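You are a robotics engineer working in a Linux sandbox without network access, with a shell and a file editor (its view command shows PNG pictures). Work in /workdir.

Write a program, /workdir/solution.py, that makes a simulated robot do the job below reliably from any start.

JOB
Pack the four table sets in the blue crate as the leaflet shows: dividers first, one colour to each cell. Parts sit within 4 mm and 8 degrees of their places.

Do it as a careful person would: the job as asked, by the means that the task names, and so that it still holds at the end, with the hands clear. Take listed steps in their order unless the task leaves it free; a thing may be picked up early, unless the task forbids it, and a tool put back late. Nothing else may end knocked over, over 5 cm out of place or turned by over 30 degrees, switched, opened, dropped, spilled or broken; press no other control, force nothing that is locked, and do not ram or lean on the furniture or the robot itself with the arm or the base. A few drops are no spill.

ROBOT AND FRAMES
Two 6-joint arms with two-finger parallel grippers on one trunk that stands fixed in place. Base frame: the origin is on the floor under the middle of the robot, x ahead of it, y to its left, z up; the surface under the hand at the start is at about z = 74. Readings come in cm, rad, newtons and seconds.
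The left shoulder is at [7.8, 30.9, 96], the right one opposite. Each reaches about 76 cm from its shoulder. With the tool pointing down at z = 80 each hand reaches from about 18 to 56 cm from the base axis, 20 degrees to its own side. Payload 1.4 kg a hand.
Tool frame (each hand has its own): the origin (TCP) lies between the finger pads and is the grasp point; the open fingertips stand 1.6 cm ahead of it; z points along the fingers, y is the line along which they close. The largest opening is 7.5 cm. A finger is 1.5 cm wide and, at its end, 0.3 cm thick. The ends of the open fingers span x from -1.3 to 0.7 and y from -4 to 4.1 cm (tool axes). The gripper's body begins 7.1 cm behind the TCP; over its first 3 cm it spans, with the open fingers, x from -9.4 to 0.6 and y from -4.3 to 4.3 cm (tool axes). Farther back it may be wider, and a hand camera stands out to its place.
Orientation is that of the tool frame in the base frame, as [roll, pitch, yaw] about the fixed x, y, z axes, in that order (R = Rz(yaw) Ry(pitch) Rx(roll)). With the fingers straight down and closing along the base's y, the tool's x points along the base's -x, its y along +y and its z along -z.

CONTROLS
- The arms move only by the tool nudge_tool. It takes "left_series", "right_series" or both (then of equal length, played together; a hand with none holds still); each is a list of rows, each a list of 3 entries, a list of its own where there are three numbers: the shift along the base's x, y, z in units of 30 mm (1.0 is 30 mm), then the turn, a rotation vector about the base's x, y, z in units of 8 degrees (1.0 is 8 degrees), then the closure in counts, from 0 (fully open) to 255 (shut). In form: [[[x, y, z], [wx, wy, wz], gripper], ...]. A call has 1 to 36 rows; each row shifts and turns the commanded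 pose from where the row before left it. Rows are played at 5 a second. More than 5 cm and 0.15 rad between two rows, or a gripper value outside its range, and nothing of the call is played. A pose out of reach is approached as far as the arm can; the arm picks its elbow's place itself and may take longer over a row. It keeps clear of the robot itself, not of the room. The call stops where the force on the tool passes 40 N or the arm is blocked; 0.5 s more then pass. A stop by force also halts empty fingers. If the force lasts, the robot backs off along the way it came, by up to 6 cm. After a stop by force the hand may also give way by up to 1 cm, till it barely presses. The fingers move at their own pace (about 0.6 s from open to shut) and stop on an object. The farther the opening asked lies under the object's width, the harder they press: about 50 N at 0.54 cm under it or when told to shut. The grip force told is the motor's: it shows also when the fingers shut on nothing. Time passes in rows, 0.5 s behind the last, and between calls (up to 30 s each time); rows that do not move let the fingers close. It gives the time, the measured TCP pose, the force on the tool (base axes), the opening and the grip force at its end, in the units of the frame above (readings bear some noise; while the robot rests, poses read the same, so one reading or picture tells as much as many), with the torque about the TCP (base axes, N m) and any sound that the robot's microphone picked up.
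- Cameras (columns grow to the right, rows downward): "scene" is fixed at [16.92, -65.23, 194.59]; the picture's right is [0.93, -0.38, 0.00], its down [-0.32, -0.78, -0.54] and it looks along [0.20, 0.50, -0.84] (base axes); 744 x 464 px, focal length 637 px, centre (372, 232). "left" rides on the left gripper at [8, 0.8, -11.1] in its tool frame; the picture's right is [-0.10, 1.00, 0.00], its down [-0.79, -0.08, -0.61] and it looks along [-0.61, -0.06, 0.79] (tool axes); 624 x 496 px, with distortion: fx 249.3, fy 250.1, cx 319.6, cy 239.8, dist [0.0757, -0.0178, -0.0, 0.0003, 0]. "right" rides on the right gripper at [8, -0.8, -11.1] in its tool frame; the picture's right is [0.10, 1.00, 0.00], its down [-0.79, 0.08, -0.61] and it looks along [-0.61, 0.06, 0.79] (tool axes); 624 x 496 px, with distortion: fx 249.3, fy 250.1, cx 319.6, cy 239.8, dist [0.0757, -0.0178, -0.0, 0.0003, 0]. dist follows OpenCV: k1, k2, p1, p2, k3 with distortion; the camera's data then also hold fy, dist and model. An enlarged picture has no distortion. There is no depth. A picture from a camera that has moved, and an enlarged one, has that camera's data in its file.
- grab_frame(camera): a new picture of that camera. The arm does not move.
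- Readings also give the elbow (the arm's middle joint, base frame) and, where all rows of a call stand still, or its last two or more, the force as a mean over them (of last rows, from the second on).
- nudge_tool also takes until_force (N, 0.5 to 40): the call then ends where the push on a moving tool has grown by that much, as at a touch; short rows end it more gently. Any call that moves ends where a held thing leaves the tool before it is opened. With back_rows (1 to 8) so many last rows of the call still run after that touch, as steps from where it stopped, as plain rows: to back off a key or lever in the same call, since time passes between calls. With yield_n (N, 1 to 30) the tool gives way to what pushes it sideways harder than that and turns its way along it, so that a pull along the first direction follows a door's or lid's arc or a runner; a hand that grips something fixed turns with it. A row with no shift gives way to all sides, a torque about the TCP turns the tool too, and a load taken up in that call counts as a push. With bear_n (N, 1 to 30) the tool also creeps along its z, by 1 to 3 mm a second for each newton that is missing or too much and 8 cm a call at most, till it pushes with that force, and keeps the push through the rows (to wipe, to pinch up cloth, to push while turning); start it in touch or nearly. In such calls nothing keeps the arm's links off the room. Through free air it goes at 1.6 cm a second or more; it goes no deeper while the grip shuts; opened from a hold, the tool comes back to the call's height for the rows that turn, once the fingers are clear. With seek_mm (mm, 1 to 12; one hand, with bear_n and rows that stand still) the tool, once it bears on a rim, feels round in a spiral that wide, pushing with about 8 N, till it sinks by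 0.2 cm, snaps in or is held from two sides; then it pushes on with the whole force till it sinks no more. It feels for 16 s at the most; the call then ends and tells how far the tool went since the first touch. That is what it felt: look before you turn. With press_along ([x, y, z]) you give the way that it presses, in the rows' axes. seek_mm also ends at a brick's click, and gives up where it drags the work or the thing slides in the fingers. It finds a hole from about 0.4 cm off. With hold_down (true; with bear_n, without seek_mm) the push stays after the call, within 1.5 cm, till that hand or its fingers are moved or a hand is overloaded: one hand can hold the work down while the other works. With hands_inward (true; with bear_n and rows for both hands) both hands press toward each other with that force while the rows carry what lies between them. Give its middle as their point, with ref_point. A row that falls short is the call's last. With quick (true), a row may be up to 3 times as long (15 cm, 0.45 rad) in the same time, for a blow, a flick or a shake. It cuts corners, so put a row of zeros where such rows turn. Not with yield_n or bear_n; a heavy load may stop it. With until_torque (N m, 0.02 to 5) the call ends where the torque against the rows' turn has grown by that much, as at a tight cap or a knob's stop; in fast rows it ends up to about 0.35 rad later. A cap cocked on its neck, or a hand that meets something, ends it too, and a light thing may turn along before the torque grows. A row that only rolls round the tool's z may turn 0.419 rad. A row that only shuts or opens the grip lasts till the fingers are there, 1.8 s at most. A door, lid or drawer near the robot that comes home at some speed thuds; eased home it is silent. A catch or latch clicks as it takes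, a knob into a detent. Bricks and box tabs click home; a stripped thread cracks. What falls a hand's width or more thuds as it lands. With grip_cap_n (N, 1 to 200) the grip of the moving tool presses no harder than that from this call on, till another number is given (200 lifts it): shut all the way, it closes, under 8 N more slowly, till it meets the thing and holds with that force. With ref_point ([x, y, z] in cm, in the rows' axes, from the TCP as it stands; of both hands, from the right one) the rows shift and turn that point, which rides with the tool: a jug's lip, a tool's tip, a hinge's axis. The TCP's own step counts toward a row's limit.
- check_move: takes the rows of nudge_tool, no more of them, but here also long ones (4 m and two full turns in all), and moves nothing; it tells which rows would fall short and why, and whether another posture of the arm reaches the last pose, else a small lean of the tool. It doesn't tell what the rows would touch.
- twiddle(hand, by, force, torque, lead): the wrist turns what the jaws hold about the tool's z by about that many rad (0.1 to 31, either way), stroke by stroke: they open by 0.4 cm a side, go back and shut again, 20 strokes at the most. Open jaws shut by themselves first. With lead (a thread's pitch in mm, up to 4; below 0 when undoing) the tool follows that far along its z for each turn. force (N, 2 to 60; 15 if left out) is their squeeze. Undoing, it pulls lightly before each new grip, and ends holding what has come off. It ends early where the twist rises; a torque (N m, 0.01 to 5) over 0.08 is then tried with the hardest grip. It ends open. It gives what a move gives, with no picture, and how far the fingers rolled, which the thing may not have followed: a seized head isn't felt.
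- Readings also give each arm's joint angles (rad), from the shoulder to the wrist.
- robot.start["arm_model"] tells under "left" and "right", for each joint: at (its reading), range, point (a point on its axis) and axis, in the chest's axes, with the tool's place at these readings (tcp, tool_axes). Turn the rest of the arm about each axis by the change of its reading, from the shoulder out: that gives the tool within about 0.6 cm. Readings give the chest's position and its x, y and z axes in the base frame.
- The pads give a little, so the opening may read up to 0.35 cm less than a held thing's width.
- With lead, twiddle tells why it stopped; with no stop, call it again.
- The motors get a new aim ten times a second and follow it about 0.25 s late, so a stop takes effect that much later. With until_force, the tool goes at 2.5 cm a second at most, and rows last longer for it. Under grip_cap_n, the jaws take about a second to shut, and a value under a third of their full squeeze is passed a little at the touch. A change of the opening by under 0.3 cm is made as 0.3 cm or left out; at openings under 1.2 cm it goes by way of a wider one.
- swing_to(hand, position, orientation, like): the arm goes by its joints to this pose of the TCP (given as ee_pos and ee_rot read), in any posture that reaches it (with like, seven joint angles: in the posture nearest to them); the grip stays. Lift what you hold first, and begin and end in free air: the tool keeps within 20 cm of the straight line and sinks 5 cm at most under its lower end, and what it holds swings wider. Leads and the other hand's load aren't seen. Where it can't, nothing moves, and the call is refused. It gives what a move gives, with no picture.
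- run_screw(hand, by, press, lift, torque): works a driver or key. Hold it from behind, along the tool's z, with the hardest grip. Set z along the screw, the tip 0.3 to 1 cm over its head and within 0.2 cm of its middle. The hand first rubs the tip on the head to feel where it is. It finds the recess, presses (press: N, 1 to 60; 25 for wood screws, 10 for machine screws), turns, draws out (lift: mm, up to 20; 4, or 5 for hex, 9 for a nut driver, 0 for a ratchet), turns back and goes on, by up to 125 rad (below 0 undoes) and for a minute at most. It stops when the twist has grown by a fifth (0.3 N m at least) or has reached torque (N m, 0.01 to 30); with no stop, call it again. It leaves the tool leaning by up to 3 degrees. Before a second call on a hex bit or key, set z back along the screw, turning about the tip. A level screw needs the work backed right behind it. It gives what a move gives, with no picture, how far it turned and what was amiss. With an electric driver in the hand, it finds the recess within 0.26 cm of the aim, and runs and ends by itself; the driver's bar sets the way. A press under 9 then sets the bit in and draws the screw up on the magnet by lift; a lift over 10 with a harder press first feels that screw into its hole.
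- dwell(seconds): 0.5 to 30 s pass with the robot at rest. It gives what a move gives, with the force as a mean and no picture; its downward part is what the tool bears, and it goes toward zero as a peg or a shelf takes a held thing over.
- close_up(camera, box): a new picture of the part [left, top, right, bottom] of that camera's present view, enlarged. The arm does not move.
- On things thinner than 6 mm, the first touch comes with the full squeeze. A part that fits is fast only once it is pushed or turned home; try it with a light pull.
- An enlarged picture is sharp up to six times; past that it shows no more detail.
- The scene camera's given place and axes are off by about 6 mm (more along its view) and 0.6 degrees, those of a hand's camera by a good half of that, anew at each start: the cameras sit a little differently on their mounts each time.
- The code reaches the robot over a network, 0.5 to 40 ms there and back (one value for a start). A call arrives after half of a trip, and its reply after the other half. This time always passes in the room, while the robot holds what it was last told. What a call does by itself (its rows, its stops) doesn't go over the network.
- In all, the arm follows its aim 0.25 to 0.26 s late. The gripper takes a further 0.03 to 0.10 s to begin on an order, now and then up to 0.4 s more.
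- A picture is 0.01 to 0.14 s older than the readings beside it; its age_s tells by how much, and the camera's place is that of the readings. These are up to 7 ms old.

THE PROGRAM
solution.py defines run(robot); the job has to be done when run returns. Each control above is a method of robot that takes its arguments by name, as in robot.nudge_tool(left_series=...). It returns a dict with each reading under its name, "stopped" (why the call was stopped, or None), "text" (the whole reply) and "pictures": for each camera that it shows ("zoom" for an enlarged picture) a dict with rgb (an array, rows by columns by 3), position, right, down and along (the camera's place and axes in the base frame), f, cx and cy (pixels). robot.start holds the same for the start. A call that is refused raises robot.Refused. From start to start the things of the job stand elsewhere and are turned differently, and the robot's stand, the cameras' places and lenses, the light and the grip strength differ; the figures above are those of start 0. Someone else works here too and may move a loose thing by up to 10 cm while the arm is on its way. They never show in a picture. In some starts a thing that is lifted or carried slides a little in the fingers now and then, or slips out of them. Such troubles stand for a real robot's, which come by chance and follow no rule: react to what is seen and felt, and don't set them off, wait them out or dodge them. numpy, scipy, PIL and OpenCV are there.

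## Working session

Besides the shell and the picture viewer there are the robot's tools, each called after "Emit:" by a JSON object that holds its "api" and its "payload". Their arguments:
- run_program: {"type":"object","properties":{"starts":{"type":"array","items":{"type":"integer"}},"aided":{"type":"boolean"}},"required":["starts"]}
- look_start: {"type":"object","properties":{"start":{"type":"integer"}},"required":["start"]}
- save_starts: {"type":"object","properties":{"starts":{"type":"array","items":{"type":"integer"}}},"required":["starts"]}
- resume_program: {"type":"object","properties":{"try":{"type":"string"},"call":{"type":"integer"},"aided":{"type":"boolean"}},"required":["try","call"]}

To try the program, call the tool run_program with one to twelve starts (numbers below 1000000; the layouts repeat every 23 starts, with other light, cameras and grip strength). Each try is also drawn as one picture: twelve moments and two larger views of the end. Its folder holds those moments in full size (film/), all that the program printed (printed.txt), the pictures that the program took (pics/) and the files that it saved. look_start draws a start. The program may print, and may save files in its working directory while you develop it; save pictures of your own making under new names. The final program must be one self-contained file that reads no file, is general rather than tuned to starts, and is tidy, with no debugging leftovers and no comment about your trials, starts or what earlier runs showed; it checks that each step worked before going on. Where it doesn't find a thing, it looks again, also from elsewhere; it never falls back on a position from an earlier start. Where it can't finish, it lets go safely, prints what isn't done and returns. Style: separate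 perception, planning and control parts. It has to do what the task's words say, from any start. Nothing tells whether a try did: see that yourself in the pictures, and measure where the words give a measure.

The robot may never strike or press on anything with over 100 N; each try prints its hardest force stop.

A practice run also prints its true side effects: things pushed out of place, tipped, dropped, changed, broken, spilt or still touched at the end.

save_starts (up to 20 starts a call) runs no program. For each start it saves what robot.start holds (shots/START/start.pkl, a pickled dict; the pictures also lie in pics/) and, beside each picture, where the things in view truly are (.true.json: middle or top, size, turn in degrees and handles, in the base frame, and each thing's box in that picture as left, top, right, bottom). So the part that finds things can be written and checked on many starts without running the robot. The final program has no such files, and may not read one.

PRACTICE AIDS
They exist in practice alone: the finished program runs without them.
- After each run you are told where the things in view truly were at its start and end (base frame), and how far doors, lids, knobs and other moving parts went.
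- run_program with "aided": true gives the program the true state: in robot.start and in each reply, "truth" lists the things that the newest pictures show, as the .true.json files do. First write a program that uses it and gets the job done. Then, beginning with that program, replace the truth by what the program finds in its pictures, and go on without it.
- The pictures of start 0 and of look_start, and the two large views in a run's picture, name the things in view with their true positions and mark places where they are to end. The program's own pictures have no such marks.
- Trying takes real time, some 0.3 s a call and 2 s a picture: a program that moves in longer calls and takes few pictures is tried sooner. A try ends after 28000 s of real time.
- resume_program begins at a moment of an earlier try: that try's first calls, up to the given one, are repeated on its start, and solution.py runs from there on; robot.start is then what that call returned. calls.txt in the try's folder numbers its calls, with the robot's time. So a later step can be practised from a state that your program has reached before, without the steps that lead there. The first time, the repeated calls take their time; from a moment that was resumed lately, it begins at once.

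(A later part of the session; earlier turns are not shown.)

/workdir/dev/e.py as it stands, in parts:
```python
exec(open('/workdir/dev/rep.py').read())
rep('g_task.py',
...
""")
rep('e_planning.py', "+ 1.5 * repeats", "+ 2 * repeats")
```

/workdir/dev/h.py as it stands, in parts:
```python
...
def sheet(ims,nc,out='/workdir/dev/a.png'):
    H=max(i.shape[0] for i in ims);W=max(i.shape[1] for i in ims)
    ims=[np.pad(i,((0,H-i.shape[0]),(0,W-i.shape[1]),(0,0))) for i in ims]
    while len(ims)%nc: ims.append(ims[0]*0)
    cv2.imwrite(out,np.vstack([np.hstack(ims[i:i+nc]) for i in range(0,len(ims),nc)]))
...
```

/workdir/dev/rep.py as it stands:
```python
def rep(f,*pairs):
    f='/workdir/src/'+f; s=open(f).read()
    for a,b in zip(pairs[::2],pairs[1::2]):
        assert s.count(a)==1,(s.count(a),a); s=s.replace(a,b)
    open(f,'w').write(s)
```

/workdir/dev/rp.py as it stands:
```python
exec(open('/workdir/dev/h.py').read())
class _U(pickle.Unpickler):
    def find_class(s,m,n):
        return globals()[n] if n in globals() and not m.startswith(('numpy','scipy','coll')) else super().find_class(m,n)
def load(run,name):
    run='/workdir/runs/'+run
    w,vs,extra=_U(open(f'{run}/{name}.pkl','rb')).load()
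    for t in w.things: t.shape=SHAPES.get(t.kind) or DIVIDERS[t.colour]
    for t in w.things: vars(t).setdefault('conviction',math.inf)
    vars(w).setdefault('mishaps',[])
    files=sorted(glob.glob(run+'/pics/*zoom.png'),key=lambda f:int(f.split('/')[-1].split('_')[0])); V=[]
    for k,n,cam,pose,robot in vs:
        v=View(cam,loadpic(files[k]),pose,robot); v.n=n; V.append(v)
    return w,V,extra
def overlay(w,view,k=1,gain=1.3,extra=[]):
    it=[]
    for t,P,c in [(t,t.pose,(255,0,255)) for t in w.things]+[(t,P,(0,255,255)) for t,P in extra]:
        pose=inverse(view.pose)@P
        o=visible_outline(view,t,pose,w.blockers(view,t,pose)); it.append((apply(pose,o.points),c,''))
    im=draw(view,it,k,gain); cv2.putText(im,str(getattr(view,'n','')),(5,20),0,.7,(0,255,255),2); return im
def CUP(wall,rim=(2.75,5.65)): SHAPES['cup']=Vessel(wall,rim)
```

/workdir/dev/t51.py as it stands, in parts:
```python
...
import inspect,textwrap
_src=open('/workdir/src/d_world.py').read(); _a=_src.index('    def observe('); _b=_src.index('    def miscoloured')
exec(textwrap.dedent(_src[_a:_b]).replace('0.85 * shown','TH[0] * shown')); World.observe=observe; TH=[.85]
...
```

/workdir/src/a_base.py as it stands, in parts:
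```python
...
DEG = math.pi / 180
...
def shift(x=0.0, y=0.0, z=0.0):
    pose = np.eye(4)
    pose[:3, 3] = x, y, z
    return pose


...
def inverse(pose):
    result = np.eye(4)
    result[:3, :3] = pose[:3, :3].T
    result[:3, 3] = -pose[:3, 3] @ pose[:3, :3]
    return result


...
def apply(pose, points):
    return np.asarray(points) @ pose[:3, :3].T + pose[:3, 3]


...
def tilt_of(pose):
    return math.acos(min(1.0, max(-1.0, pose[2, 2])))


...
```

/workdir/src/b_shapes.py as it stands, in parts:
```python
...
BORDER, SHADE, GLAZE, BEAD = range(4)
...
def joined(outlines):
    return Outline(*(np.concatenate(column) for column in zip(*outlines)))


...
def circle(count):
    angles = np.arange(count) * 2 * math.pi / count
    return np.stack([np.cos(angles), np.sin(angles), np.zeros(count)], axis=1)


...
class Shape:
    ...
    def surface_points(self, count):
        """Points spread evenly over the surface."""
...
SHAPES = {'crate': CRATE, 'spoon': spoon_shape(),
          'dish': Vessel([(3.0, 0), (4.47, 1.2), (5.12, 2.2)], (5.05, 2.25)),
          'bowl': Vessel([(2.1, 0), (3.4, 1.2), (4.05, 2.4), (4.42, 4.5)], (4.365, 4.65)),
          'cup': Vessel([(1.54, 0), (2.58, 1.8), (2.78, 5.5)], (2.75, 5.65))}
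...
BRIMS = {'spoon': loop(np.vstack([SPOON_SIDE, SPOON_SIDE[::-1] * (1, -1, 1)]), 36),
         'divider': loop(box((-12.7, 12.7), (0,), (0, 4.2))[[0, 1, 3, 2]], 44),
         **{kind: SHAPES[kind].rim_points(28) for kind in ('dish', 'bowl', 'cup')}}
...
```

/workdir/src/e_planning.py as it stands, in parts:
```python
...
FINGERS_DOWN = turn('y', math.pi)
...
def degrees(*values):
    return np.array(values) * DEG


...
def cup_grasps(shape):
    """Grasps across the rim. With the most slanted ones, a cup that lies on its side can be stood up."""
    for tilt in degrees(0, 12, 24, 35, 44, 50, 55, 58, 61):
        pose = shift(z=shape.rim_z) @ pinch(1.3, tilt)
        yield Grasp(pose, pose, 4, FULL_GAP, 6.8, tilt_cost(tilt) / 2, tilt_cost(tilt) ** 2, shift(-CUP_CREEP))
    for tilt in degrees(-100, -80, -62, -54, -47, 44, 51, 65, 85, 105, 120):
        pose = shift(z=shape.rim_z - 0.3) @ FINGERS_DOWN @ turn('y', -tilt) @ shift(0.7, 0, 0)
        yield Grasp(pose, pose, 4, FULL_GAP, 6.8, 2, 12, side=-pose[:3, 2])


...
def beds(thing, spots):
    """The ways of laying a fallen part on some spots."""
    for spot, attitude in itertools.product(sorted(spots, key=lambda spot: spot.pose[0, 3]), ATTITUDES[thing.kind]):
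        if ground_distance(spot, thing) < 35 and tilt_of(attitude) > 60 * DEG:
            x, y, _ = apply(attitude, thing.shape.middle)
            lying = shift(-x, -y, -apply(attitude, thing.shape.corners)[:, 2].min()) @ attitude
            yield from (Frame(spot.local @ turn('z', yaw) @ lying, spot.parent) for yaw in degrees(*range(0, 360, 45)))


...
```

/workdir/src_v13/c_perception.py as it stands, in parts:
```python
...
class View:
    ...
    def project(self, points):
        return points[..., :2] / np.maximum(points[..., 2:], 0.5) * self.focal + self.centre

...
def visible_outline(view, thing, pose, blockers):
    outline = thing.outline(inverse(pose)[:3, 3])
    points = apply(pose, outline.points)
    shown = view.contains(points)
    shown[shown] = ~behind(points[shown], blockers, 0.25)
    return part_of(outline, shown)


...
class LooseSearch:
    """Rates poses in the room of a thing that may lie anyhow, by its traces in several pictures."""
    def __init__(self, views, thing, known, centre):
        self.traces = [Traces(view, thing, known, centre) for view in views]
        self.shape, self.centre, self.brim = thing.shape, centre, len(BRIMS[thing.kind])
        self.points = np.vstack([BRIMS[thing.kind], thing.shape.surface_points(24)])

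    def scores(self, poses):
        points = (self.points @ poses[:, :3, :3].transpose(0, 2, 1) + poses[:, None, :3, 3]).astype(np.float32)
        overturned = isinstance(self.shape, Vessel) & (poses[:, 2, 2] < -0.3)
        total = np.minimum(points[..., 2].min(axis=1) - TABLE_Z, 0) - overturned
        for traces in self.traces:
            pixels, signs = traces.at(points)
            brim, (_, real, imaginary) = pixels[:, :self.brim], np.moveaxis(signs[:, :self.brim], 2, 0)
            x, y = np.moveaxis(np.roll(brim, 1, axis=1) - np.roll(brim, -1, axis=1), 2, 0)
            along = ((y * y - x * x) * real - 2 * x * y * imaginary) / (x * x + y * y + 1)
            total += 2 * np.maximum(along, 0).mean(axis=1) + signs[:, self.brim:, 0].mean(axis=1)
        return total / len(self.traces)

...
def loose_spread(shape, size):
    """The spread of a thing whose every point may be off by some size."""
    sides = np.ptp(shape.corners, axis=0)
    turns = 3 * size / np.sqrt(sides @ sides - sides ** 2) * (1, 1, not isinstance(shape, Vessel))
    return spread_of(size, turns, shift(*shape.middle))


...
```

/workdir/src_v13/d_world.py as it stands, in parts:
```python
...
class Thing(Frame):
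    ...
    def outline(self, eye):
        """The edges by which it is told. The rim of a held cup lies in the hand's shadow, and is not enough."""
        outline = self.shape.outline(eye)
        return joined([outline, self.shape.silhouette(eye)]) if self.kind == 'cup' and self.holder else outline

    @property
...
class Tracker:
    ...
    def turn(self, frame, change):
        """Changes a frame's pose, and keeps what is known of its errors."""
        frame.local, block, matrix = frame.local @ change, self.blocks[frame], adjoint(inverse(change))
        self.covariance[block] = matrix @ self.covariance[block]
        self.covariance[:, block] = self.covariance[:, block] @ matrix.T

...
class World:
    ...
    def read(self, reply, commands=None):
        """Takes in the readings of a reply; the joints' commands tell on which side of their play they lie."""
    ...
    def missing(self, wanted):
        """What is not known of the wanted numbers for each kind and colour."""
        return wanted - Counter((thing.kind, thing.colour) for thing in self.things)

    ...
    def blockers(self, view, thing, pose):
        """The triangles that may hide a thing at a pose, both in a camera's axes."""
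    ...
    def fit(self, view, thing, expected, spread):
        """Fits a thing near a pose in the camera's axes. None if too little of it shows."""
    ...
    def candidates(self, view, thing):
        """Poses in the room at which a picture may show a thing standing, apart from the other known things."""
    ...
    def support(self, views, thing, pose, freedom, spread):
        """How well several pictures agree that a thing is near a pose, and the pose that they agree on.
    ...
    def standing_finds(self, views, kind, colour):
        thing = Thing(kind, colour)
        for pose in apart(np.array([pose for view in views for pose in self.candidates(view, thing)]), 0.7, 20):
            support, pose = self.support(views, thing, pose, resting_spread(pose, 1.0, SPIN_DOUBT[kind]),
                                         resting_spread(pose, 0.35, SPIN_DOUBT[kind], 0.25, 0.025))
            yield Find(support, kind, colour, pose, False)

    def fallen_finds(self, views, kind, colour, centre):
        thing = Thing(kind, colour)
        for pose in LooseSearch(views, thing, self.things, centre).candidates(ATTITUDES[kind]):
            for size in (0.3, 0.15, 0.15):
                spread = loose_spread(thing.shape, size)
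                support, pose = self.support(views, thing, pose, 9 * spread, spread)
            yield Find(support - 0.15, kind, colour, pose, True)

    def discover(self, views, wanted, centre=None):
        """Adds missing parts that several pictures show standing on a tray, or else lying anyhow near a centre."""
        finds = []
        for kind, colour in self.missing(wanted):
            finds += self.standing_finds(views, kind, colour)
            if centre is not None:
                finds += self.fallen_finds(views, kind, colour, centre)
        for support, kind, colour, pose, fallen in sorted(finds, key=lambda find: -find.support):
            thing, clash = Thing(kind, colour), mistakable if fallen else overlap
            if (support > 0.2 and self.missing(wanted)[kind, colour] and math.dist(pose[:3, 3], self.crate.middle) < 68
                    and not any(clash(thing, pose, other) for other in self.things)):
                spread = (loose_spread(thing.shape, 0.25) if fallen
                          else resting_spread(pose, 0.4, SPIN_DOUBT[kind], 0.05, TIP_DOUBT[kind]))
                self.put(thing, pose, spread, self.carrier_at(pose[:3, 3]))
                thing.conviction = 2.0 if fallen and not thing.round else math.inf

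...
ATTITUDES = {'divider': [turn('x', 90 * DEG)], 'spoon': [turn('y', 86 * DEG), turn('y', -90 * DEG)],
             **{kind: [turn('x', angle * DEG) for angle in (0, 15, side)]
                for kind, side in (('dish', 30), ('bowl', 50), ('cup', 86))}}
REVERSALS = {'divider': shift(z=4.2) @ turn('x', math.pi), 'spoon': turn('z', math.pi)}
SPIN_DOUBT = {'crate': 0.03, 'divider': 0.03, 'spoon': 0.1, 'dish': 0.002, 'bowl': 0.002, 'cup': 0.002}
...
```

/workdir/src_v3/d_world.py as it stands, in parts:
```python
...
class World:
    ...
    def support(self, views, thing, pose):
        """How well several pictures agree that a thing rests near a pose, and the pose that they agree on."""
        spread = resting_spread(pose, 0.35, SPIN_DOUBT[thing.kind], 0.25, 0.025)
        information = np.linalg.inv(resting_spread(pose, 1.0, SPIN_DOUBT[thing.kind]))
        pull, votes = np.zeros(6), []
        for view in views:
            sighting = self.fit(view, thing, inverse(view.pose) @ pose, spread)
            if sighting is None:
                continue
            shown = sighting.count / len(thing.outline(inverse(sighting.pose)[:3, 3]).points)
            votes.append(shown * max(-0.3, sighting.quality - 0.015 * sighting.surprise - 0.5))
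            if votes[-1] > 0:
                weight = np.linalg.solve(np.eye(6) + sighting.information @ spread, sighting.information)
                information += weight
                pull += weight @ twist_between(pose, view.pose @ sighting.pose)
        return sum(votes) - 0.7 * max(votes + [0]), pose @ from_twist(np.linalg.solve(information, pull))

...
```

```bash
cd /workdir; sed -n 1,352p src/c_perception.py
```

```text
# ======================================================================================================
# PERCEPTION
# ======================================================================================================

RANDOM = np.random.default_rng(1)
PROFILE_STEP = 0.5


def colour_share(rgb, colour):
    """How surely pixels have a colour, from 0 to 1."""
    red, green, blue = np.moveaxis(rgb + 10, -1, 0)
    if colour == 'green':
        return np.minimum(ramp(red / green, 0.93, 0.84), ramp(blue / green, 1.15, 1.04))
    if colour == 'blue':
        return np.minimum.reduce([ramp(red / blue, 0.72, 0.6), ramp(red / green, 0.9, 0.82),
                                  ramp(green / blue, 0.9, 0.8)])
    if colour == 'yellow':
        return np.minimum.reduce([ramp(blue / green, 0.7, 0.55), ramp(green / red, 0.58, 0.68),
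                                  ramp(green / red, 1.1, 1.0)])
    if colour == 'red':
        return np.minimum(ramp(green / red, 0.6, 0.48), ramp(blue / red, 0.7, 0.55))
    grey = np.minimum.reduce([ramp(red / green, 1.24, 1.14), ramp(red / green, 0.8, 0.88),
                              ramp(blue / green, 0.7, 0.8)])
    if colour == 'white':
        return np.minimum.reduce([grey, ramp(blue / green, 1.45, 1.3), ramp(green, 35, 55)])
    return ramp(green, 130, 100)


def blurred(image, width):
    return cv2.GaussianBlur(image, (0, 0), width)


def brightness(rgb):
    return rgb.mean(axis=-1) + 25


def ochre(rgb):
    return (rgb[..., 1] - rgb[..., 2]) / brightness(rgb)


class View:
    """A picture without distortion, with its camera's name and pose, and the arms' triangles in its axes."""

    def __init__(self, camera, picture, pose, robot):
        self.camera, self.pose, self.robot = camera, pose, robot
        self.rgb = np.asarray(picture['rgb'], np.float32)
        self.focal = picture['f']
        self.centre = np.array([picture['cx'], picture['cy']], float)
        self.size = np.array(self.rgb.shape[1::-1])

    def project(self, points):
        return points[..., :2] / np.maximum(points[..., 2:], 0.5) * self.focal + self.centre

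    def rays(self, pixels):
        return np.column_stack([(pixels - self.centre) / self.focal, np.ones(len(pixels))])

    def contains(self, points, margin=4):
        pixels = self.project(points)
        return (points[..., 2] > 2) & ((pixels > margin) & (pixels < self.size - 1 - margin)).all(axis=-1)

    @staticmethod
    def sample(image, pixels):
        pixels = np.clip(pixels, -1e4, 1e4).astype(np.float32)
        return cv2.remap(image, pixels, None, cv2.INTER_LINEAR, borderMode=cv2.BORDER_REPLICATE)

    def mask_of(self, triangles):
        """The pixels that triangles cover."""
        mask = np.zeros(self.rgb.shape[:2], np.uint8)
        for triangle in self.project(triangles[(triangles[..., 2] > 0.5).all(axis=1)]):
            cv2.fillConvexPoly(mask, triangle.round().astype(np.int32), 1)
        return cv2.dilate(mask, np.ones((3, 3), np.uint8)) > 0

    def nearness_of(self, triangles):
        """For each pixel, one over the depth of the highest triangle there."""
        triangles = triangles[(triangles[..., 2] > 0.5).all(axis=1)]
        triangles = triangles[np.argsort(triangles.mean(axis=1) @ self.pose[2, :3])]
        numbers = np.zeros(self.rgb.shape[:2], np.int32)
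        for number, triangle in enumerate(self.project(triangles), 1):
            cv2.fillConvexPoly(numbers, triangle.round().astype(np.int32), number)
        planes = np.vstack([0 * Z, np.linalg.pinv(triangles).sum(axis=2)])[numbers.ravel()]
        return (planes * self.rays(np.argwhere(numbers >= 0)[:, ::-1])).sum(axis=1).reshape(numbers.shape)

    def likeness(self, thing, distance):
        """For each pixel, how well it could show the thing's telling colour. The crate's covers what is in it."""
        smooth = blurred(self.rgb, 0.7)

        def disc(width):
            return cv2.getStructuringElement(cv2.MORPH_ELLIPSE, (int(width * self.focal / distance) + 2 | 1,) * 2)

        if thing.kind == 'crate':
            return cv2.morphologyEx(colour_share(smooth, thing.colour), cv2.MORPH_CLOSE, np.ones_like(disc(9)))
        if thing.colour != 'white':
            return colour_share(smooth, thing.colour)
        if thing.painted:
            ridges = ramp(cv2.morphologyEx(ochre(smooth), cv2.MORPH_TOPHAT, disc(0.9)), 0.04, 0.1)
            return cv2.dilate(ridges * ramp(smooth[..., 0] - smooth[..., 1], 0, 8), disc(0.3))
        light = np.log(brightness(smooth))
        return colour_share(smooth, 'white') * ramp(cv2.morphologyEx(light, cv2.MORPH_TOPHAT, disc(6)), 0.05, 0.25)


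# ------------------------------------------------------------------------------------------------------
# Fitting an outline to the edges in a picture
# ------------------------------------------------------------------------------------------------------

class Profiles:
    """The colours along the normals of an outline's points, and what they tell of edges; scale is in pixels per cm."""

    def __init__(self, view, pixels, across, scale, offsets):
        places = pixels[:, None] + offsets[:, None] * across[:, None]
        along = (across[:, ::-1] * (-1, 1) * np.maximum(0.16 * scale, 1.2)[:, None])[:, None]
        rgb = sum(view.sample(view.rgb, places + k * along) for k in np.linspace(-1, 1, 5)) / 5
        self.offsets, self.bead = offsets, BEAD_RADIUS * scale
        self.rgb = gaussian_filter1d(rgb, 1.0, axis=1)
        self.slope = gaussian_filter1d(rgb, 1.4, axis=1, order=1) / PROFILE_STEP / brightness(rgb)[..., None]

    def beside(self, values, distance):
        steps = np.rint(np.reshape(distance, (-1, 1)) / PROFILE_STEP).astype(int)
        return np.take_along_axis(values, np.clip(np.arange(len(self.offsets)) + steps, 0, len(self.offsets) - 1), 1)

    def sides(self, colour):
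        """How surely a colour lies just inside and just outside of each offset."""
        share = colour_share(self.rgb, colour)
        return self.beside(share, -2), self.beside(share, 2.5)

    def edges(self, thing, looks):
        """Gives, per offset, how well an edge of a thing there fits, and that edge's exact offset."""
        tests = {BORDER: self.border, SHADE: self.step_into_shade, GLAZE: self.glazed_edge,
                 BEAD: self.painted_bead if thing.painted else self.plain_bead}
        strength, match = sum((looks == look)[:, None] * np.array(tests[look](thing.colour)) for look in set(looks))
        before, after = self.beside(strength, -PROFILE_STEP), self.beside(strength, PROFILE_STEP)
        peaks = (strength > before) & (strength > after)
        fractions = peaks * (after - before) / np.maximum(4 * strength - 2 * (before + after), 1e-9)
        return peaks * match * strength / (strength + 0.04), self.offsets + PROFILE_STEP * fractions

    def border(self, colour):
        inside, outside = self.sides(colour)
        match = inside * (1 - (0.45 if colour == 'dark' else 1.0) * outside)
        if colour in DIVIDERS:
            # Over the crate, a divider's glossy side turns so bluish that only the crate's own blue tells its end.
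            inside, outside = self.sides('blue')
            match = np.maximum(match, 0.8 * outside * (1 - inside))
        return np.linalg.norm(self.slope, axis=2), match

    def step_into_shade(self, colour):
        return np.maximum(-self.slope.sum(axis=2) / 1.7 - 0.06, 0), np.maximum(*self.sides(colour))

    def glazed_edge(self, colour):
        """Glaze mirrors its surroundings, so any clear edge may be the one."""
        inside, outside = self.sides(colour)
        return np.maximum(np.linalg.norm(self.slope, axis=2) - 0.035, 0), 0.65 + 0.35 * (inside - 0.6 * outside)

    def painted_bead(self, _colour):
        tint = ochre(self.rgb)
        core = sum(self.beside(tint, k * self.bead) for k in np.linspace(-1, 1, 7)) / 7
        flanks = self.beside(tint, -self.bead - 2), self.beside(tint, self.bead + 2)
        return np.maximum(core - sum(flanks) / 2, 0), ramp(core - np.maximum(*flanks), 0.01, 0.06)

    def plain_bead(self, colour):
        """Two edges that run on side by side, next to the vessel's smooth inside, which may lie in deep shade."""
        contrast = np.linalg.norm(gaussian_filter1d(self.slope, 0.8, axis=0), axis=2)
        both = np.sqrt(self.beside(contrast, -self.bead) * self.beside(contrast, self.bead))
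        unrest = (self.beside(contrast, -2 * self.bead - 2) + self.beside(contrast, -3 * self.bead - 3)) / 2
        glaze = np.maximum(colour_share(self.rgb, colour), 0.6 * ramp(brightness(self.rgb), 50, 40))
        return np.maximum(both - unrest - 0.05, 0), self.beside(glaze, -self.bead - 2)


def vote(evidence, offsets, jacobian, spread, tolerance):
    """The twist, among random ones, that puts the most outline points near fitting edges."""
    root, best = np.linalg.cholesky(spread), np.zeros((1, 6))
    for width in (1.2, 0.5, 0.25):
        reach = max(1.0, tolerance * width) / PROFILE_STEP
        near = gaussian_filter1d(maximum_filter1d(evidence, int(2 * reach) | 1, axis=1), reach / 2, axis=1)
        trials = np.concatenate([best, np.resize(best, (500, 6)) + width * RANDOM.standard_normal((500, 6))])
        places = np.rint((trials @ root.T @ jacobian.T - offsets[0]) / PROFILE_STEP).astype(int)
        scores = near[np.arange(len(near)), np.clip(places, 0, len(offsets) - 1)].mean(axis=1)
        best = trials[np.argsort(0.004 * (trials ** 2).sum(axis=1) - scores)[:10]]
    return root @ best[0]


# A fitted pose in the camera's axes. The edges alone ask for the twist that solves information @ twist = pull.
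# Of count visible points the share quality lies on edges; surprise is the squared deviation from the expected pose.
Sighting = namedtuple('Sighting', 'pose information pull quality count surprise')


def visible_outline(view, thing, pose, blockers):
    outline = thing.outline(inverse(pose)[:3, 3])
    points = apply(pose, outline.points)
    shown = view.contains(points)
    shown[shown] = ~behind(points[shown], blockers, 0.25)
    return part_of(outline, shown)


def surface_colours(view, thing, pose, blockers):
    """The colours at points spread over a thing's visible part."""
    points = apply(pose, thing.shape.surface_points(48))
    return view.sample(view.rgb, view.project(points)[None])[0, view.contains(points) & ~behind(points, blockers, 0.25)]


def fit_outline(view, thing, expected, spread, blockers, start=None):
    """Fits a thing's pose near the expected one, whose twist has the covariance spread. None if too little shows."""
    prior = np.zeros((7, 7))
    prior[:6, :6], prior[6, 6] = np.linalg.inv(spread), 1.0
    pose, doubt = (expected, spread) if start is None else (start, spread / 9)
    for step in range(5):
        points, normals, looks = visible_outline(view, thing, pose, blockers)
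        if len(points) < 14:
            return None
        seen, across = apply(pose, points), normals @ pose[:2, :3].T
        scale = view.focal / (seen[:, 2] * np.linalg.norm(across, axis=1))
        jacobian = scale[:, None] * np.column_stack([normals, np.cross(points, normals)])
        noise = np.hypot(0.5, 0.025 * scale)
        deviation = np.minimum(np.sqrt(((jacobian @ doubt) * jacobian).sum(axis=1) + 2 * noise ** 2), 16)
        reach = math.ceil(3 * deviation.max() + BEAD_RADIUS * scale.max() + 4)
        offsets = np.arange(-reach, reach + 0.1, PROFILE_STEP)
        evidence, exact = Profiles(view, view.project(seen), unit(across), scale, offsets).edges(thing, looks)
        if step < 2 and np.median(deviation / noise) > 2.5:
            pose = pose @ from_twist(vote(evidence, offsets, jacobian, doubt, np.median(deviation) / 2))
            rough = jacobian / np.median(deviation)
            doubt = np.linalg.inv(np.linalg.inv(doubt) + 25 * rough.T @ rough / len(points))
            continue

        weighed = evidence * np.exp(-0.5 * (offsets / (1.5 * deviation[:, None])) ** 2)
        chosen = np.arange(len(points)), weighed.argmax(axis=1)
        found, fitting = exact[chosen], ramp(evidence[chosen], 0.12, 0.35)
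        # The seventh unknown lets the whole outline seem a little too wide or too narrow.
        design = np.column_stack([jacobian, np.hypot(0.25, 0.02 * scale)])
        so_far, change = np.append(twist_between(expected, pose), 0), np.zeros(7)
        for width in (deviation, (deviation + noise) / 2, noise, noise):
            weights = fitting / noise ** 2 / (1 + ((found - design @ change) / (2 * width)) ** 2) ** 2
            normal, pull = design.T * weights @ design, design.T @ (weights * found)
            change = np.linalg.solve(normal + prior, pull - prior @ so_far)
        quality = np.mean(fitting * (abs(found - design @ change) < 2.5 * noise))
        information = normal[:6, :6] - np.outer(normal[:6, 6], normal[:6, 6]) / (normal[6, 6] + 1)
        pull = pull[:6] - normal[:6, 6] * pull[6] / (normal[6, 6] + 1) - information @ change[:6]
        pose, doubt = pose @ from_twist(change[:6]), np.linalg.inv(prior[:6, :6] + information / 30)
        if step and abs(design[:, :6] @ change[:6]).max() < 0.3:
            break
    twist = twist_between(expected, pose)
    return Sighting(pose, information, pull, quality, len(points), twist @ prior[:6, :6] @ twist)


# ------------------------------------------------------------------------------------------------------
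# Searching a picture for a thing by its colour
# ------------------------------------------------------------------------------------------------------

def poses_from_twists(twists):
    poses = np.tile(np.eye(4), (len(twists), 1, 1))
    poses[:, :3, :3], poses[:, :3, 3] = Rotation.from_rotvec(twists[:, 3:]).as_matrix(), twists[:, :3]
    return poses


def climb(rate, poses, spread, rounds=6, tries=60):
    """Improves the rating of each pose by ever smaller random twists. Gives the poses and ratings, the best first."""
    root, rows = np.linalg.cholesky(spread), np.arange(len(poses))
    for step in range(rounds):
        twists = 0.7 ** step * RANDOM.standard_normal((tries, 6)) @ root.T
        twists[0] = 0
        trials = poses[:, None] @ poses_from_twists(twists)
        scores = rate(trials.reshape(-1, 4, 4)).reshape(len(poses), -1)
        poses = trials[rows, scores.argmax(axis=1)]
    order = np.argsort(-scores.max(axis=1))
    return poses[order], scores.max(axis=1)[order]


class ColourSearch:
    """Rates poses in the camera's axes: the thing's colour should fill its outline and end there."""

    def __init__(self, view, thing, distance, hidden):
        self.view, self.shape = view, thing.shape
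        self.probes = self.shape.rim_points(28) if thing.painted else self.shape.surface_points(48)
        self.corners = self.shape.corners[ConvexHull(self.shape.corners).vertices]
        likeness = view.likeness(thing, distance)
        self.pixels = np.argwhere((likeness > 0.6) & ~hidden)[:, ::-1]
        self.map = blurred(np.where(hidden, 0.4, likeness).astype(np.float32), 1.0)
        self.map[[0, -1]] = self.map[:, [0, -1]] = 0.4

    def scores(self, poses):
        axes, origins = poses[:, :3, :3], poses[:, None, :3, 3]
        rays = unit(axes @ self.shape.middle + origins[:, 0])
        sideways = unit(np.cross(rays[:, None], circle(14)))
        extremes = self.corners[(sideways @ axes @ self.corners.T).argmax(axis=2)]
        outside = extremes @ axes.transpose(0, 2, 1) + origins + 0.7 * sideways
        inside = self.probes @ axes.transpose(0, 2, 1) + origins
        filled, spilt = (self.view.sample(self.map, self.view.project(points)).mean(axis=1)
                         for points in (inside, outside))
        return filled - 0.6 * spilt

    def near(self, expected, spread):
        """Likely poses within the spread about an expected one, the best first."""
        poses = expected @ poses_from_twists(RANDOM.multivariate_normal(np.zeros(6), spread, 1000))
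        return climb(self.scores, poses[np.argsort(-self.scores(poses))[:10]], spread / 4)[0]

    def standing(self, camera, height, yaws):
        """Likely poses of the thing, standing at a height and turned within a range of yaws."""
        if len(self.pixels) < 20:
            return []
        count = 4000
        rays = self.view.rays(RANDOM.choice(self.pixels, count)) @ camera[:3, :3].T
        poses = spun(RANDOM.uniform(*yaws, count)) @ shift(z=height)
        probes = np.einsum('nij,nj->ni', poses[:, :3, :3], RANDOM.choice(self.probes, count)) + poses[:, :3, 3]
        depths = (probes[:, 2] - camera[2, 3]) / np.minimum(rays[:, 2], -0.05)
        poses[:, :2, 3] += (camera[:3, 3] + depths[:, None] * rays - probes)[:, :2]
        poses = inverse(camera) @ poses[on_table(poses[:, :3, 3]) & (unit(rays)[:, 2] < -0.4)]
        if not len(poses):
            return []
        poses = apart(poses[np.argsort(-self.scores(poses))], 1.5, 12)
        spread = resting_spread(np.eye(4), 0.15 * self.shape.radius, min(0.12, (yaws[1] - yaws[0]) / 8))
        poses, scores = climb(self.scores, poses, spread, 8)
        return apart(poses[scores > 0.5], 3.0, 5)


class Traces:
    """The colour and the edges in a picture that could be a thing's, and that no known thing accounts for."""

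    def __init__(self, view, thing, known, centre):
        self.view, self.from_room = view, inverse(view.pose).astype(np.float32)
        distance = np.linalg.norm(view.pose[:3, 3] - centre)
        scale = view.focal / distance
        brush = np.ones((int(0.4 * scale) + 1 | 1,) * 2, np.uint8)
        bodies = {other: apply(self.from_room @ other.pose, other.shape.triangles) for other in known}
        nearness = view.nearness_of(np.concatenate([view.robot, *bodies.values()])).astype(np.float32)

        share, likeness = colour_share(blurred(view.rgb, 0.7), thing.colour), view.likeness(thing, distance)
        alike = [bodies[other] for other in known if other.colour == thing.colour]
        unclaimed = ~view.mask_of(np.concatenate([view.robot] + alike))
        colour = blurred(0.6 * (share - 1) + unclaimed * (0.2 * share if thing.painted else likeness), 0.1 * scale)

        fresh = (~view.mask_of(view.robot)).astype(np.uint8)
        for other in known:
            pose = self.from_room @ other.pose
            points = apply(pose, other.shape.outline(inverse(pose)[:3, 3]).points)
            shown = points[:, 2] * view.sample(nearness, view.project(points)[None])[0] < 1 + 2 / distance
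            for pixel in view.project(points[shown]).round().astype(int).tolist():
                cv2.circle(fresh, pixel, round(0.25 * scale), 0, -1)
        light = blurred(np.log(view.rgb + 25), max(0.8, 0.06 * scale))
        # Squared as a complex number, a gradient tells an edge's direction whichever side is the brighter.
        edges = ((np.gradient(light, axis=1) + 1j * np.gradient(light, axis=0)) ** 2).mean(axis=2)
        edges *= cv2.erode(fresh, brush) * cv2.dilate(likeness, brush) / (abs(edges) + 0.04 ** 2)
        edges = blurred(np.dstack([edges.real, edges.imag]), 0.2 * scale)
        self.maps = np.dstack([nearness, colour, edges]).astype(np.float32)
        self.maps[[0, -1]] = self.maps[:, [0, -1]] = 0

    def at(self, points):
        """For rows of points in the room: their pixels, and the colour and edges there unless they are hidden."""
        seen = points @ self.from_room[:3, :3].T + self.from_room[:3, 3]
        pixels = self.view.project(seen)
        maps = self.view.sample(self.maps, pixels)
        return pixels, maps[..., 1:] * ((seen[..., 2:] - 0.7) * maps[..., :1] < 1)
```

View /workdir/dev/a.png

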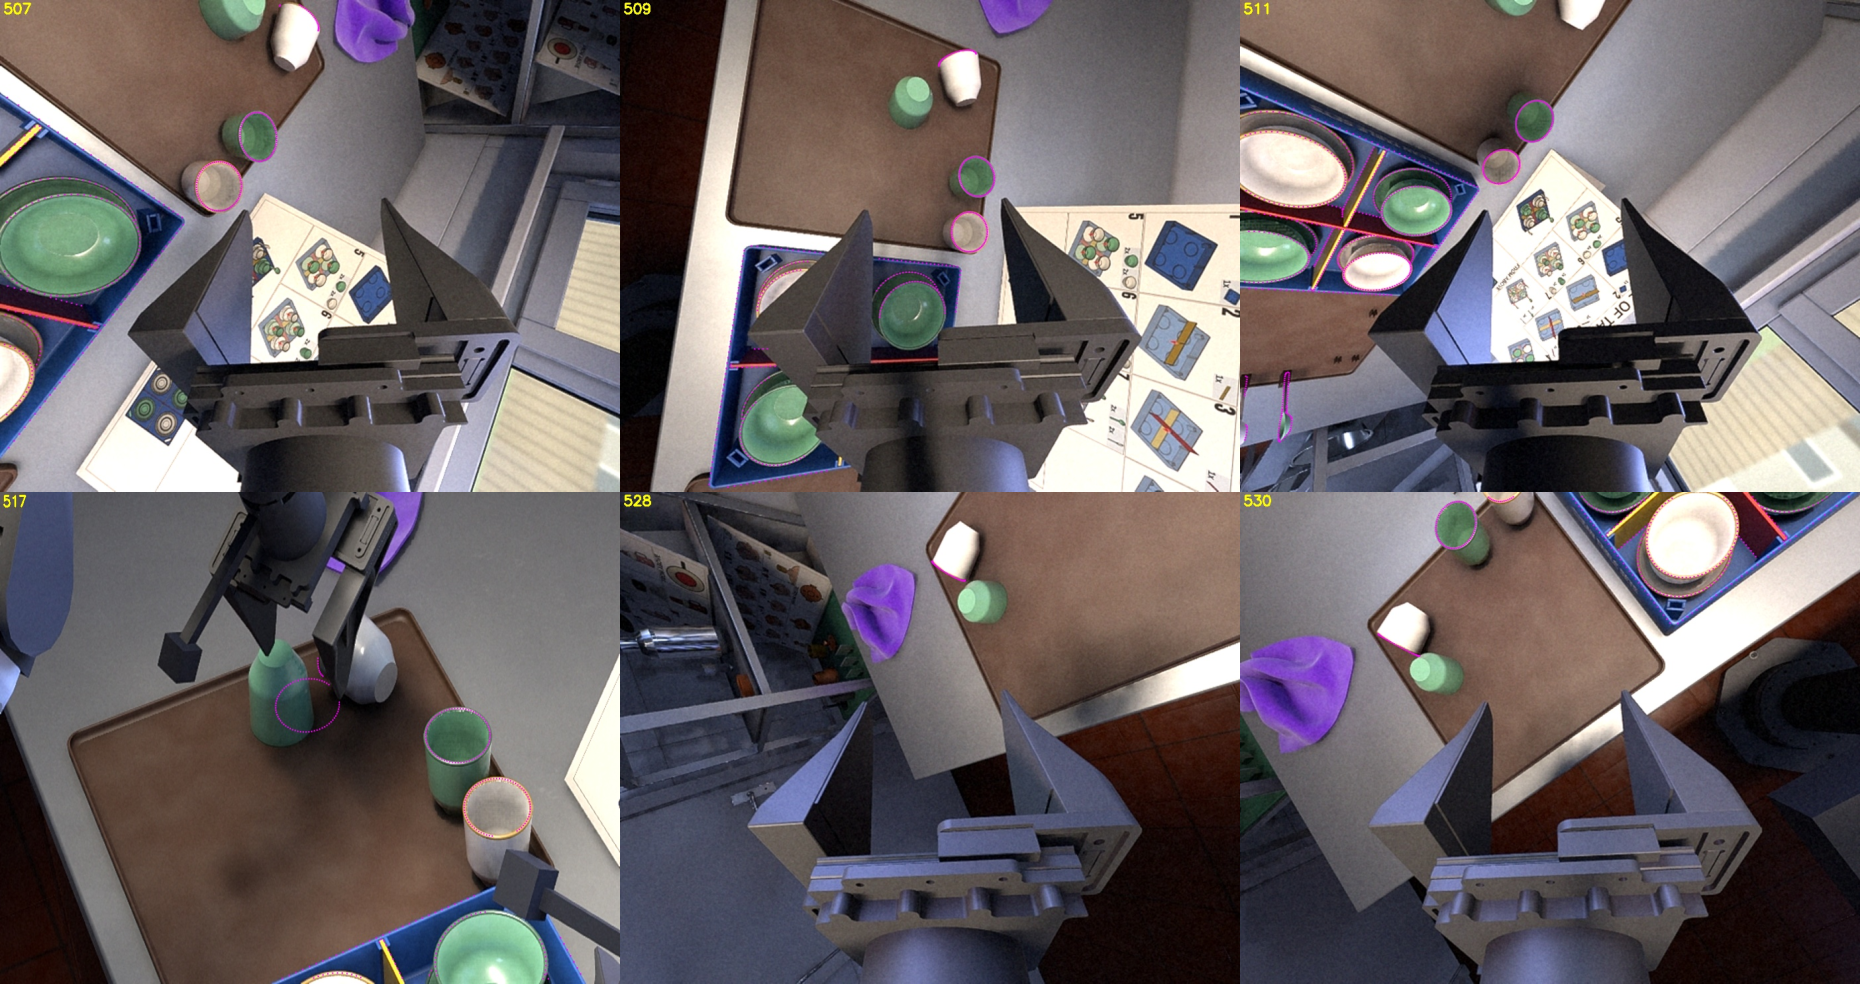

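```bash
cd /workdir; cat > /tmp/e4.py <<'E'
exec(open('/workdir/dev/rep.py').read())
rep('d_world.py','''        """The edges by which it is told. The rim of a held cup lies in the hand's shadow, and is not enough."""
        outline = self.shape.outline(eye)
        return joined([outline, self.shape.silhouette(eye)]) if self.kind == 'cup' and self.holder else outline
''','''        """The edges by which it is told. A cup's rim is not enough if it faces away or lies in the hand's shadow."""
        if self.kind == 'cup' and (self.holder or not self.upright):
            return joined([self.shape.outline(eye), self.shape.silhouette(eye)])
        return self.shape.outline(eye)
''',
'''            for size in (0.3, 0.15, 0.15):
''','''            thing.local = pose
            for size in (0.3, 0.15, 0.15):
''',
'''             **{kind: [turn('x', angle * DEG) for angle in (0, 15, side)]
                for kind, side in (('dish', 30), ('bowl', 50), ('cup', 86))}}''','''             **{kind: [turn('x', angle * DEG) for angle in (0, 15, *angles)]
                for kind, *angles in (('dish', 30), ('bowl', 50), ('cup', 86, 180))}}''')
rep('c_perception.py','''        overturned = isinstance(self.shape, Vessel) & (poses[:, 2, 2] < -0.3)
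''','''        overturned = self.steady & (poses[:, 2, 2] < -0.3)
''','''        self.points = np.vstack([BRIMS[thing.kind], thing.shape.surface_points(24)])
''','''        self.points = np.vstack([BRIMS[thing.kind], thing.shape.surface_points(24)])
        self.steady = thing.kind in ('dish', 'bowl')
''')
rep('e_planning.py','''    """Grasps across the rim. With the most slanted ones, a cup that lies on its side can be stood up."""''',
'''    """Grasps across the rim. With the more slanted ones and those round its waist, a fallen cup can be turned over."""''',
'''    for tilt in degrees(-100, -80, -62, -54, -47, 44, 51, 65, 85, 105, 120):
        pose = shift(z=shape.rim_z - 0.3) @ FINGERS_DOWN @ turn('y', -tilt) @ shift(0.7, 0, 0)
''','''    for tilt in degrees(-135, -125, -100, -80, -62, -54, -47, 44, 51, 65, 85, 105, 120, 135, 150):
        height = shape.rim_z - (0.3 if abs(tilt) < 122 * DEG else 2.5)
        pose = shift(z=height) @ FINGERS_DOWN @ turn('y', -tilt) @ shift(0.7, 0, 0)
''',
'''tilt_of(attitude) > 60 * DEG:''','''abs(attitude[2, 2]) < 0.5:''')
E
python3 /tmp/e4.py; cat > dev/t69.py <<'E'
exec(open('/workdir/dev/rp.py').read())
fs=[f for r in sys.argv[1:] for f in sorted(glob.glob(f'/workdir/runs/{r}/d???.pkl'))]
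ims=[]
for f in fs:
    run,name=f.split('/')[-2],f[-8:-4]
    w,vs,a=_U(open(f,'rb')).load()
    m=Counter({k:v for k,v in a[0].items() if k[0]=='cup'})
    if len(a)<2 or a[1] is None or not w.missing(m): continue
    w,V,a=load(run,name); old=list(w.things); t0=time.time()
    F=[]
    for k,c in w.missing(m): F+=list(w.standing_finds(V,k,c))+list(w.fallen_finds(V,k,c,a[1]))
    F.sort(key=lambda f:-f.support)
    print(run[-3:],name,' | '.join('%.2f %s%s %s t%.0f'%(f.support,f.colour[0],'F'*f.fallen,apply(f.pose,SHAPES['cup'].middle).round(1),tilt_of(f.pose)/DEG) for f in F[:3] if f.support>0),'%.0fs'%(time.time()-t0),flush=True)
E
(SRC=src_v13 python3 dev/t69.py 036_start283 036_start280 036_start298 > /tmp/old.txt &) ; python3 dev/t69.py 036_start283 036_start280 036_start298 > /tmp/new.txt; sleep 3; paste -d'\n' /tmp/old.txt /tmp/new.txt
```

```text
283 d486 0.06 wF [68.  69.1 77.8] t127 3s
283 d486 0.58 wF [59.7 67.2 77.1] t86 4s
283 d512 0.20 g [52.3 61.2 77.3] t0 3s
283 d512 0.20 g [52.3 61.3 77.3] t0 | 0.17 g [52.3 61.2 77.3] t0 | 0.02 gF [52.3 61.8 76.6] t6 3s
283 d531 0.60 g [51.1 66.8 77.3] t0 3s
283 d531 0.61 g [51.2 66.8 77.3] t0 3s
283 d575 0.11 g [51.2 67.1 77.3] t0 | 0.08 g [51.  67.4 77.3] t0 3s
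283 d575 0.13 g [51.2 66.8 77.3] t0 4s
283 d582  3s

283 d589 0.06 g [51.2 66.5 77.3] t0 3s
Traceback (most recent call last):
  File "/workdir/dev/t69.py", line 11, in <module>
    for k,c in w.missing(m): F+=list(w.standing_finds(V,k,c))+list(w.fallen_finds(V,k,c,a[1]))
                                                              ~~~~^^^^^^^^^^^^^^^^^^^^^^^^^^^^
  File "/workdir/src/d_world.py", line 499, in fallen_finds
    support, pose = self.support(views, thing, pose, 9 * spread, spread)
                    ~~~~~~~~~~~~^^^^^^^^^^^^^^^^^^^^^^^^^^^^^^^^^^^^^^^^
  File "/workdir/src/d_world.py", line 476, in support
    shown = sighting.count / len(thing.shape.outline(inverse(sighting.pose)[:3, 3]).points)
            ~~~~~~~~~~~~~~~^~~~~~~~~~~~~~~~~~~~~~~~~~~~~~~~~~~~~~~~~~~~~~~~~~~~~~~~~~~~~~~~
ZeroDivisionError: division by zero
```

```bash
cd /workdir; cat > /tmp/e5.py <<'E'
exec(open('/workdir/dev/rep.py').read())
rep('d_world.py','''len(thing.shape.outline(inverse(sighting.pose)[:3, 3]).points)''','''len(thing.outline(inverse(sighting.pose)[:3, 3]).points)''',
'''    def fallen_finds(self, views, kind, colour, centre):
        thing = Thing(kind, colour)
        for pose in LooseSearch(views, thing, self.things, centre).candidates(ATTITUDES[kind]):
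''','''    def fallen_finds(self, views, kind, colour, centre, standing):
        """A cup that seems to stand, or to lie one way round, may be just the other way round."""
        thing = Thing(kind, colour)
        poses = list(LooseSearch(views, thing, self.things, centre).candidates(ATTITUDES[kind]))
        if kind == 'cup':
            poses += [pose @ REVERSALS[kind] for pose in poses + [find.pose for find in standing]]
        for pose in poses:
''',
'''            finds += self.standing_finds(views, kind, colour)
            if centre is not None:
                finds += self.fallen_finds(views, kind, colour, centre)
''','''            finds += (standing := list(self.standing_finds(views, kind, colour)))
            if centre is not None:
                finds += self.fallen_finds(views, kind, colour, centre, standing)
''',
'''REVERSALS = {'divider': shift(z=4.2) @ turn('x', math.pi), 'spoon': turn('z', math.pi)}''',
'''REVERSALS = {'divider': shift(z=4.2) @ turn('x', math.pi), 'cup': shift(z=5.8) @ turn('x', math.pi),
             'spoon': turn('z', math.pi)}''')
E
python3 /tmp/e5.py; sed -i 's/F+=list(w.standing_finds(V,k,c))+list(w.fallen_finds(V,k,c,a\[1\]))/S=list(w.standing_finds(V,k,c)); F+=S+list(w.fallen_finds(V,k,c,a[1],*[S][:os.environ.get("SRC") is None]))/' dev/t69.py
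(SRC=src_v13 python3 dev/t69.py 036_start283 036_start280 036_start298 > /tmp/old.txt &) ; python3 dev/t69.py 036_start283 036_start280 036_start298 > /tmp/new.txt; sleep 3; paste -d'\n' /tmp/old.txt /tmp/new.txt
```

```text
283 d486 0.06 wF [68.  69.1 77.8] t127 5s
283 d486 0.12 wF [59.7 67.2 77.1] t86 10s
283 d512 0.20 g [52.3 61.2 77.3] t0 5s
283 d512 0.21 g [52.3 61.2 77.3] t0 10s
283 d531 0.60 g [51.1 66.8 77.3] t0 5s
283 d531 0.61 g [51.2 66.8 77.3] t0 | 0.47 g [51.3 66.7 77.3] t0 9s
283 d575 0.11 g [51.2 67.1 77.3] t0 | 0.08 g [51.  67.4 77.3] t0 4s
283 d575 0.51 gF [51.6 67.7 77.4] t178 | 0.43 gF [51.6 67.7 77.4] t177 | 0.14 g [51.2 66.8 77.3] t0 9s
283 d582  5s
283 d582 0.17 gF [51.8 67.8 77.2] t174 11s
283 d589 0.06 g [51.2 66.5 77.3] t0 4s
283 d589 0.06 g [51.2 66.5 77.3] t0 8s
283 d596 0.59 g [51.2 66.6 77.3] t0 5s
283 d596 0.59 g [51.2 66.6 77.3] t0 8s
283 d661 0.06 g [51.1 67.4 77.3] t0 5s
283 d661 0.47 gF [51.8 68.1 77.1] t176 | 0.42 gF [51.7 67.9 77.4] t176 | 0.13 gF [51.7 67.9 77.4] t176 9s
283 d668  5s
283 d668  8s
283 d675 0.24 g [51.  68.  77.3] t0 4s
283 d675 0.21 g [51.  68.  77.3] t0 10s
283 d694  5s
283 d694 0.01 gF [51.7 67.9 77.3] t178 11s
283 d701  4s
283 d701 0.15 gF [51.7 67.6 77.6] t175 10s
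283 d708  5s
283 d708  10s
283 d715 0.29 g [50.8 67.  77.3] t0 | 0.10 g [50.7 67.1 77.3] t0 4s
283 d715 0.26 g [50.8 67.  77.3] t0 | 0.07 g [50.7 67.1 77.3] t0 9s
283 d734  5s
283 d734 0.03 gF [51.7 68.1 75.6] t2 | 0.01 g [50.9 67.6 77.3] t0 11s
283 d741  4s
283 d741 0.08 gF [51.8 67.6 77.6] t176 10s
283 d760 0.09 g [51.3 66.7 77.3] t0 3s
283 d760 0.09 g [51.3 66.7 77.3] t0 | 0.06 gF [51.6 67.4 77.6] t175 10s
283 d767  4s
283 d767 0.27 gF [51.7 67.8 77.3] t176 12s
283 d774  4s
283 d774  9s
283 d781 0.33 g [50.9 67.3 77.3] t0 4s
283 d781 0.32 g [50.9 67.3 77.3] t0 9s
283 d800 0.38 g [51.  66.9 77.3] t0 4s
283 d800 0.38 g [51.  66.9 77.3] t0 | 0.09 gF [51.4 67.6 77.7] t177 10s
280 d536 1.02 g [54.9 50.6 77.3] t0 | 0.92 gF [54.9 50.5 77.3] t1 4s
280 d536 1.02 g [54.9 50.6 77.3] t0 | 0.39 gF [54.9 50.5 77.3] t0 9s
280 d555  5s
280 d555  11s
280 d562  5s
280 d562  9s
280 d570 0.06 gF [62.8 54.6 77.2] t58 6s
280 d570 0.18 gF [62.8 54.5 77.1] t60 8s
280 d577  4s
280 d577  5s
280 d584  4s
280 d584  5s
280 d593  3s
280 d593  5s
280 d619 1.23 wF [57.8 45.1 77.1] t87 9s
280 d619 0.81 wF [57.8 45.1 77.2] t88 13s
280 d626  5s
280 d626  5s
280 d634  4s
280 d634  6s
280 d705 0.32 gF [51.4 56.5 77. ] t83 4s
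280 d705  5s
280 d726 0.16 gF [63.1 55.4 76.7] t61 5s
280 d726  5s
280 d745 0.16 gF [62.9 55.  77.1] t61 5s
280 d745  5s
280 d752  5s
280 d752 0.24 gF [62.9 55.  76.8] t66 5s
280 d759  4s
280 d759  5s
280 d766  5s
280 d766  4s
280 d773  4s
280 d773  3s
280 d780  5s
280 d780  4s
280 d788  5s
280 d788  3s
280 d796  5s
280 d796  5s
280 d815  6s
280 d815  5s
280 d822  5s
280 d822  6s
280 d830  4s
280 d830  3s
280 d837  4s
280 d837  3s
280 d844  5s
280 d844  4s
280 d851  5s
280 d851  5s
280 d859  3s
280 d859  3s
280 d919  3s
280 d919  5s
280 d926  5s
280 d926  5s
280 d933  4s
280 d933  4s
280 d940  3s
280 d940  4s
280 d947  3s
280 d947  4s
280 d954  3s
280 d954  4s
280 d961  3s
280 d961  4s
280 d969  3s
280 d969  4s
280 d980  3s
280 d980  5s
280 d987  3s
280 d987 0.43 gF [62.6 54.9 77.2] t62 6s
298 d463 1.22 wF [55.5 63.7 77.2] t60 | 0.93 wF [55.7 63.7 77.4] t60 | 0.83 wF [55.7 63.7 77.2] t61 3s
298 d463 1.25 wF [55.6 63.6 77.5] t60 | 0.90 wF [55.6 63.5 77.6] t60 5s
298 d482 0.44 wF [54.4 68.4 79.8] t119 | 0.06 wF [55.6 63.7 77.2] t59 3s
298 d482 0.42 wF [55.6 63.7 77.4] t60 | 0.15 wF [54.4 68.3 79.9] t119 5s
298 d501 1.31 wF [55.7 63.7 77.1] t60 | 1.18 wF [54.6 68.3 79.7] t118 | 0.24 wF [54.6 68.3 79.5] t118 3s
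298 d501 1.20 wF [55.7 63.6 77.1] t60 | 1.17 wF [55.8 63.7 76.9] t60 | 1.03 wF [55.4 63.6 77.9] t60 5s
298 d555 0.71 g [55.6 45.2 77.3] t0 | 0.35 gF [55.7 45.2 77.3] t0 3s
298 d555 0.69 g [55.7 45.2 77.3] t0 | 0.54 gF [55.6 45.2 77.4] t1 | 0.19 gF [55.8 45.2 77.1] t1 4s
```

```bash
cd /workdir; cat > dev/t70.py <<'E'
exec(open('/workdir/dev/rp.py').read())
ims=[]
for run,name,c,P in (('036_start283','d531','green',shift(51.7,67.8,80.2)@turn('x',math.pi)),('036_start283','d596','green',shift(51.7,67.8,80.2)@turn('x',math.pi)),('036_start280','d536','green',shift(54.9,50.6,74.4))):
    w,V,a=load(run,name); t=Thing('cup',c); t.local=turn('x',2)
    for size in (0.3,.15,.15):
        sp=loose_spread(t.shape,size); s,P=w.support(V,t,P,9*sp,sp)
    print(name,round(s,2),apply(P,t.shape.middle),tilt_of(P)/DEG)
    for v in V:
        S=w.fit(v,t,inverse(v.pose)@P,sp)
        if S is None: ims.append(np.zeros((400,400,3),np.uint8)); continue
        print('  ',v.camera,S.count,round(S.quality,2),round(S.surprise,1))
        o=visible_outline(v,t,S.pose,w.blockers(v,t,S.pose)); m=v.project(apply(S.pose,t.shape.middle)); r=int(5*v.focal/S.pose[2,3]); k=200/r
        M=np.array([[k,0,200-k*m[0]],[0,k,200-k*m[1]]]); im=cv2.warpAffine(np.clip(v.rgb[:,:,::-1]*1.3,0,255).astype(np.uint8),M,(400,400),flags=cv2.INTER_CUBIC)
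        for p,l in zip((v.project(apply(S.pose,o.points))-m)*k+200,o.looks): cv2.circle(im,(int(p[0]),int(p[1])),1,(255,0,255) if l==BEAD else (0,255,255),-1)
        ims.append(im)
sheet(ims,4)
E
python3 dev/t70.py
```

```text
d531 -0.34 [51.61 67.75 77.38] 179.15337908225675
   left 107 0.75 0.7
   left 114 0.82 0.7
   left 114 0.72 39.1
   scene 117 0.73 9.7
d596 -0.2 [51.73 67.69 77.36] 174.0995148061141
   left 109 0.78 6.9
   left 114 0.83 3.6
   left 114 0.87 2.9
   scene 117 0.82 3.0
d536 0.41 [54.88 50.58 77.32] 0.33423873479771166
   left 150 0.9 0.6
   left 150 0.81 21.7
   left 143 0.92 1.1
   scene 154 0.94 0.6
```

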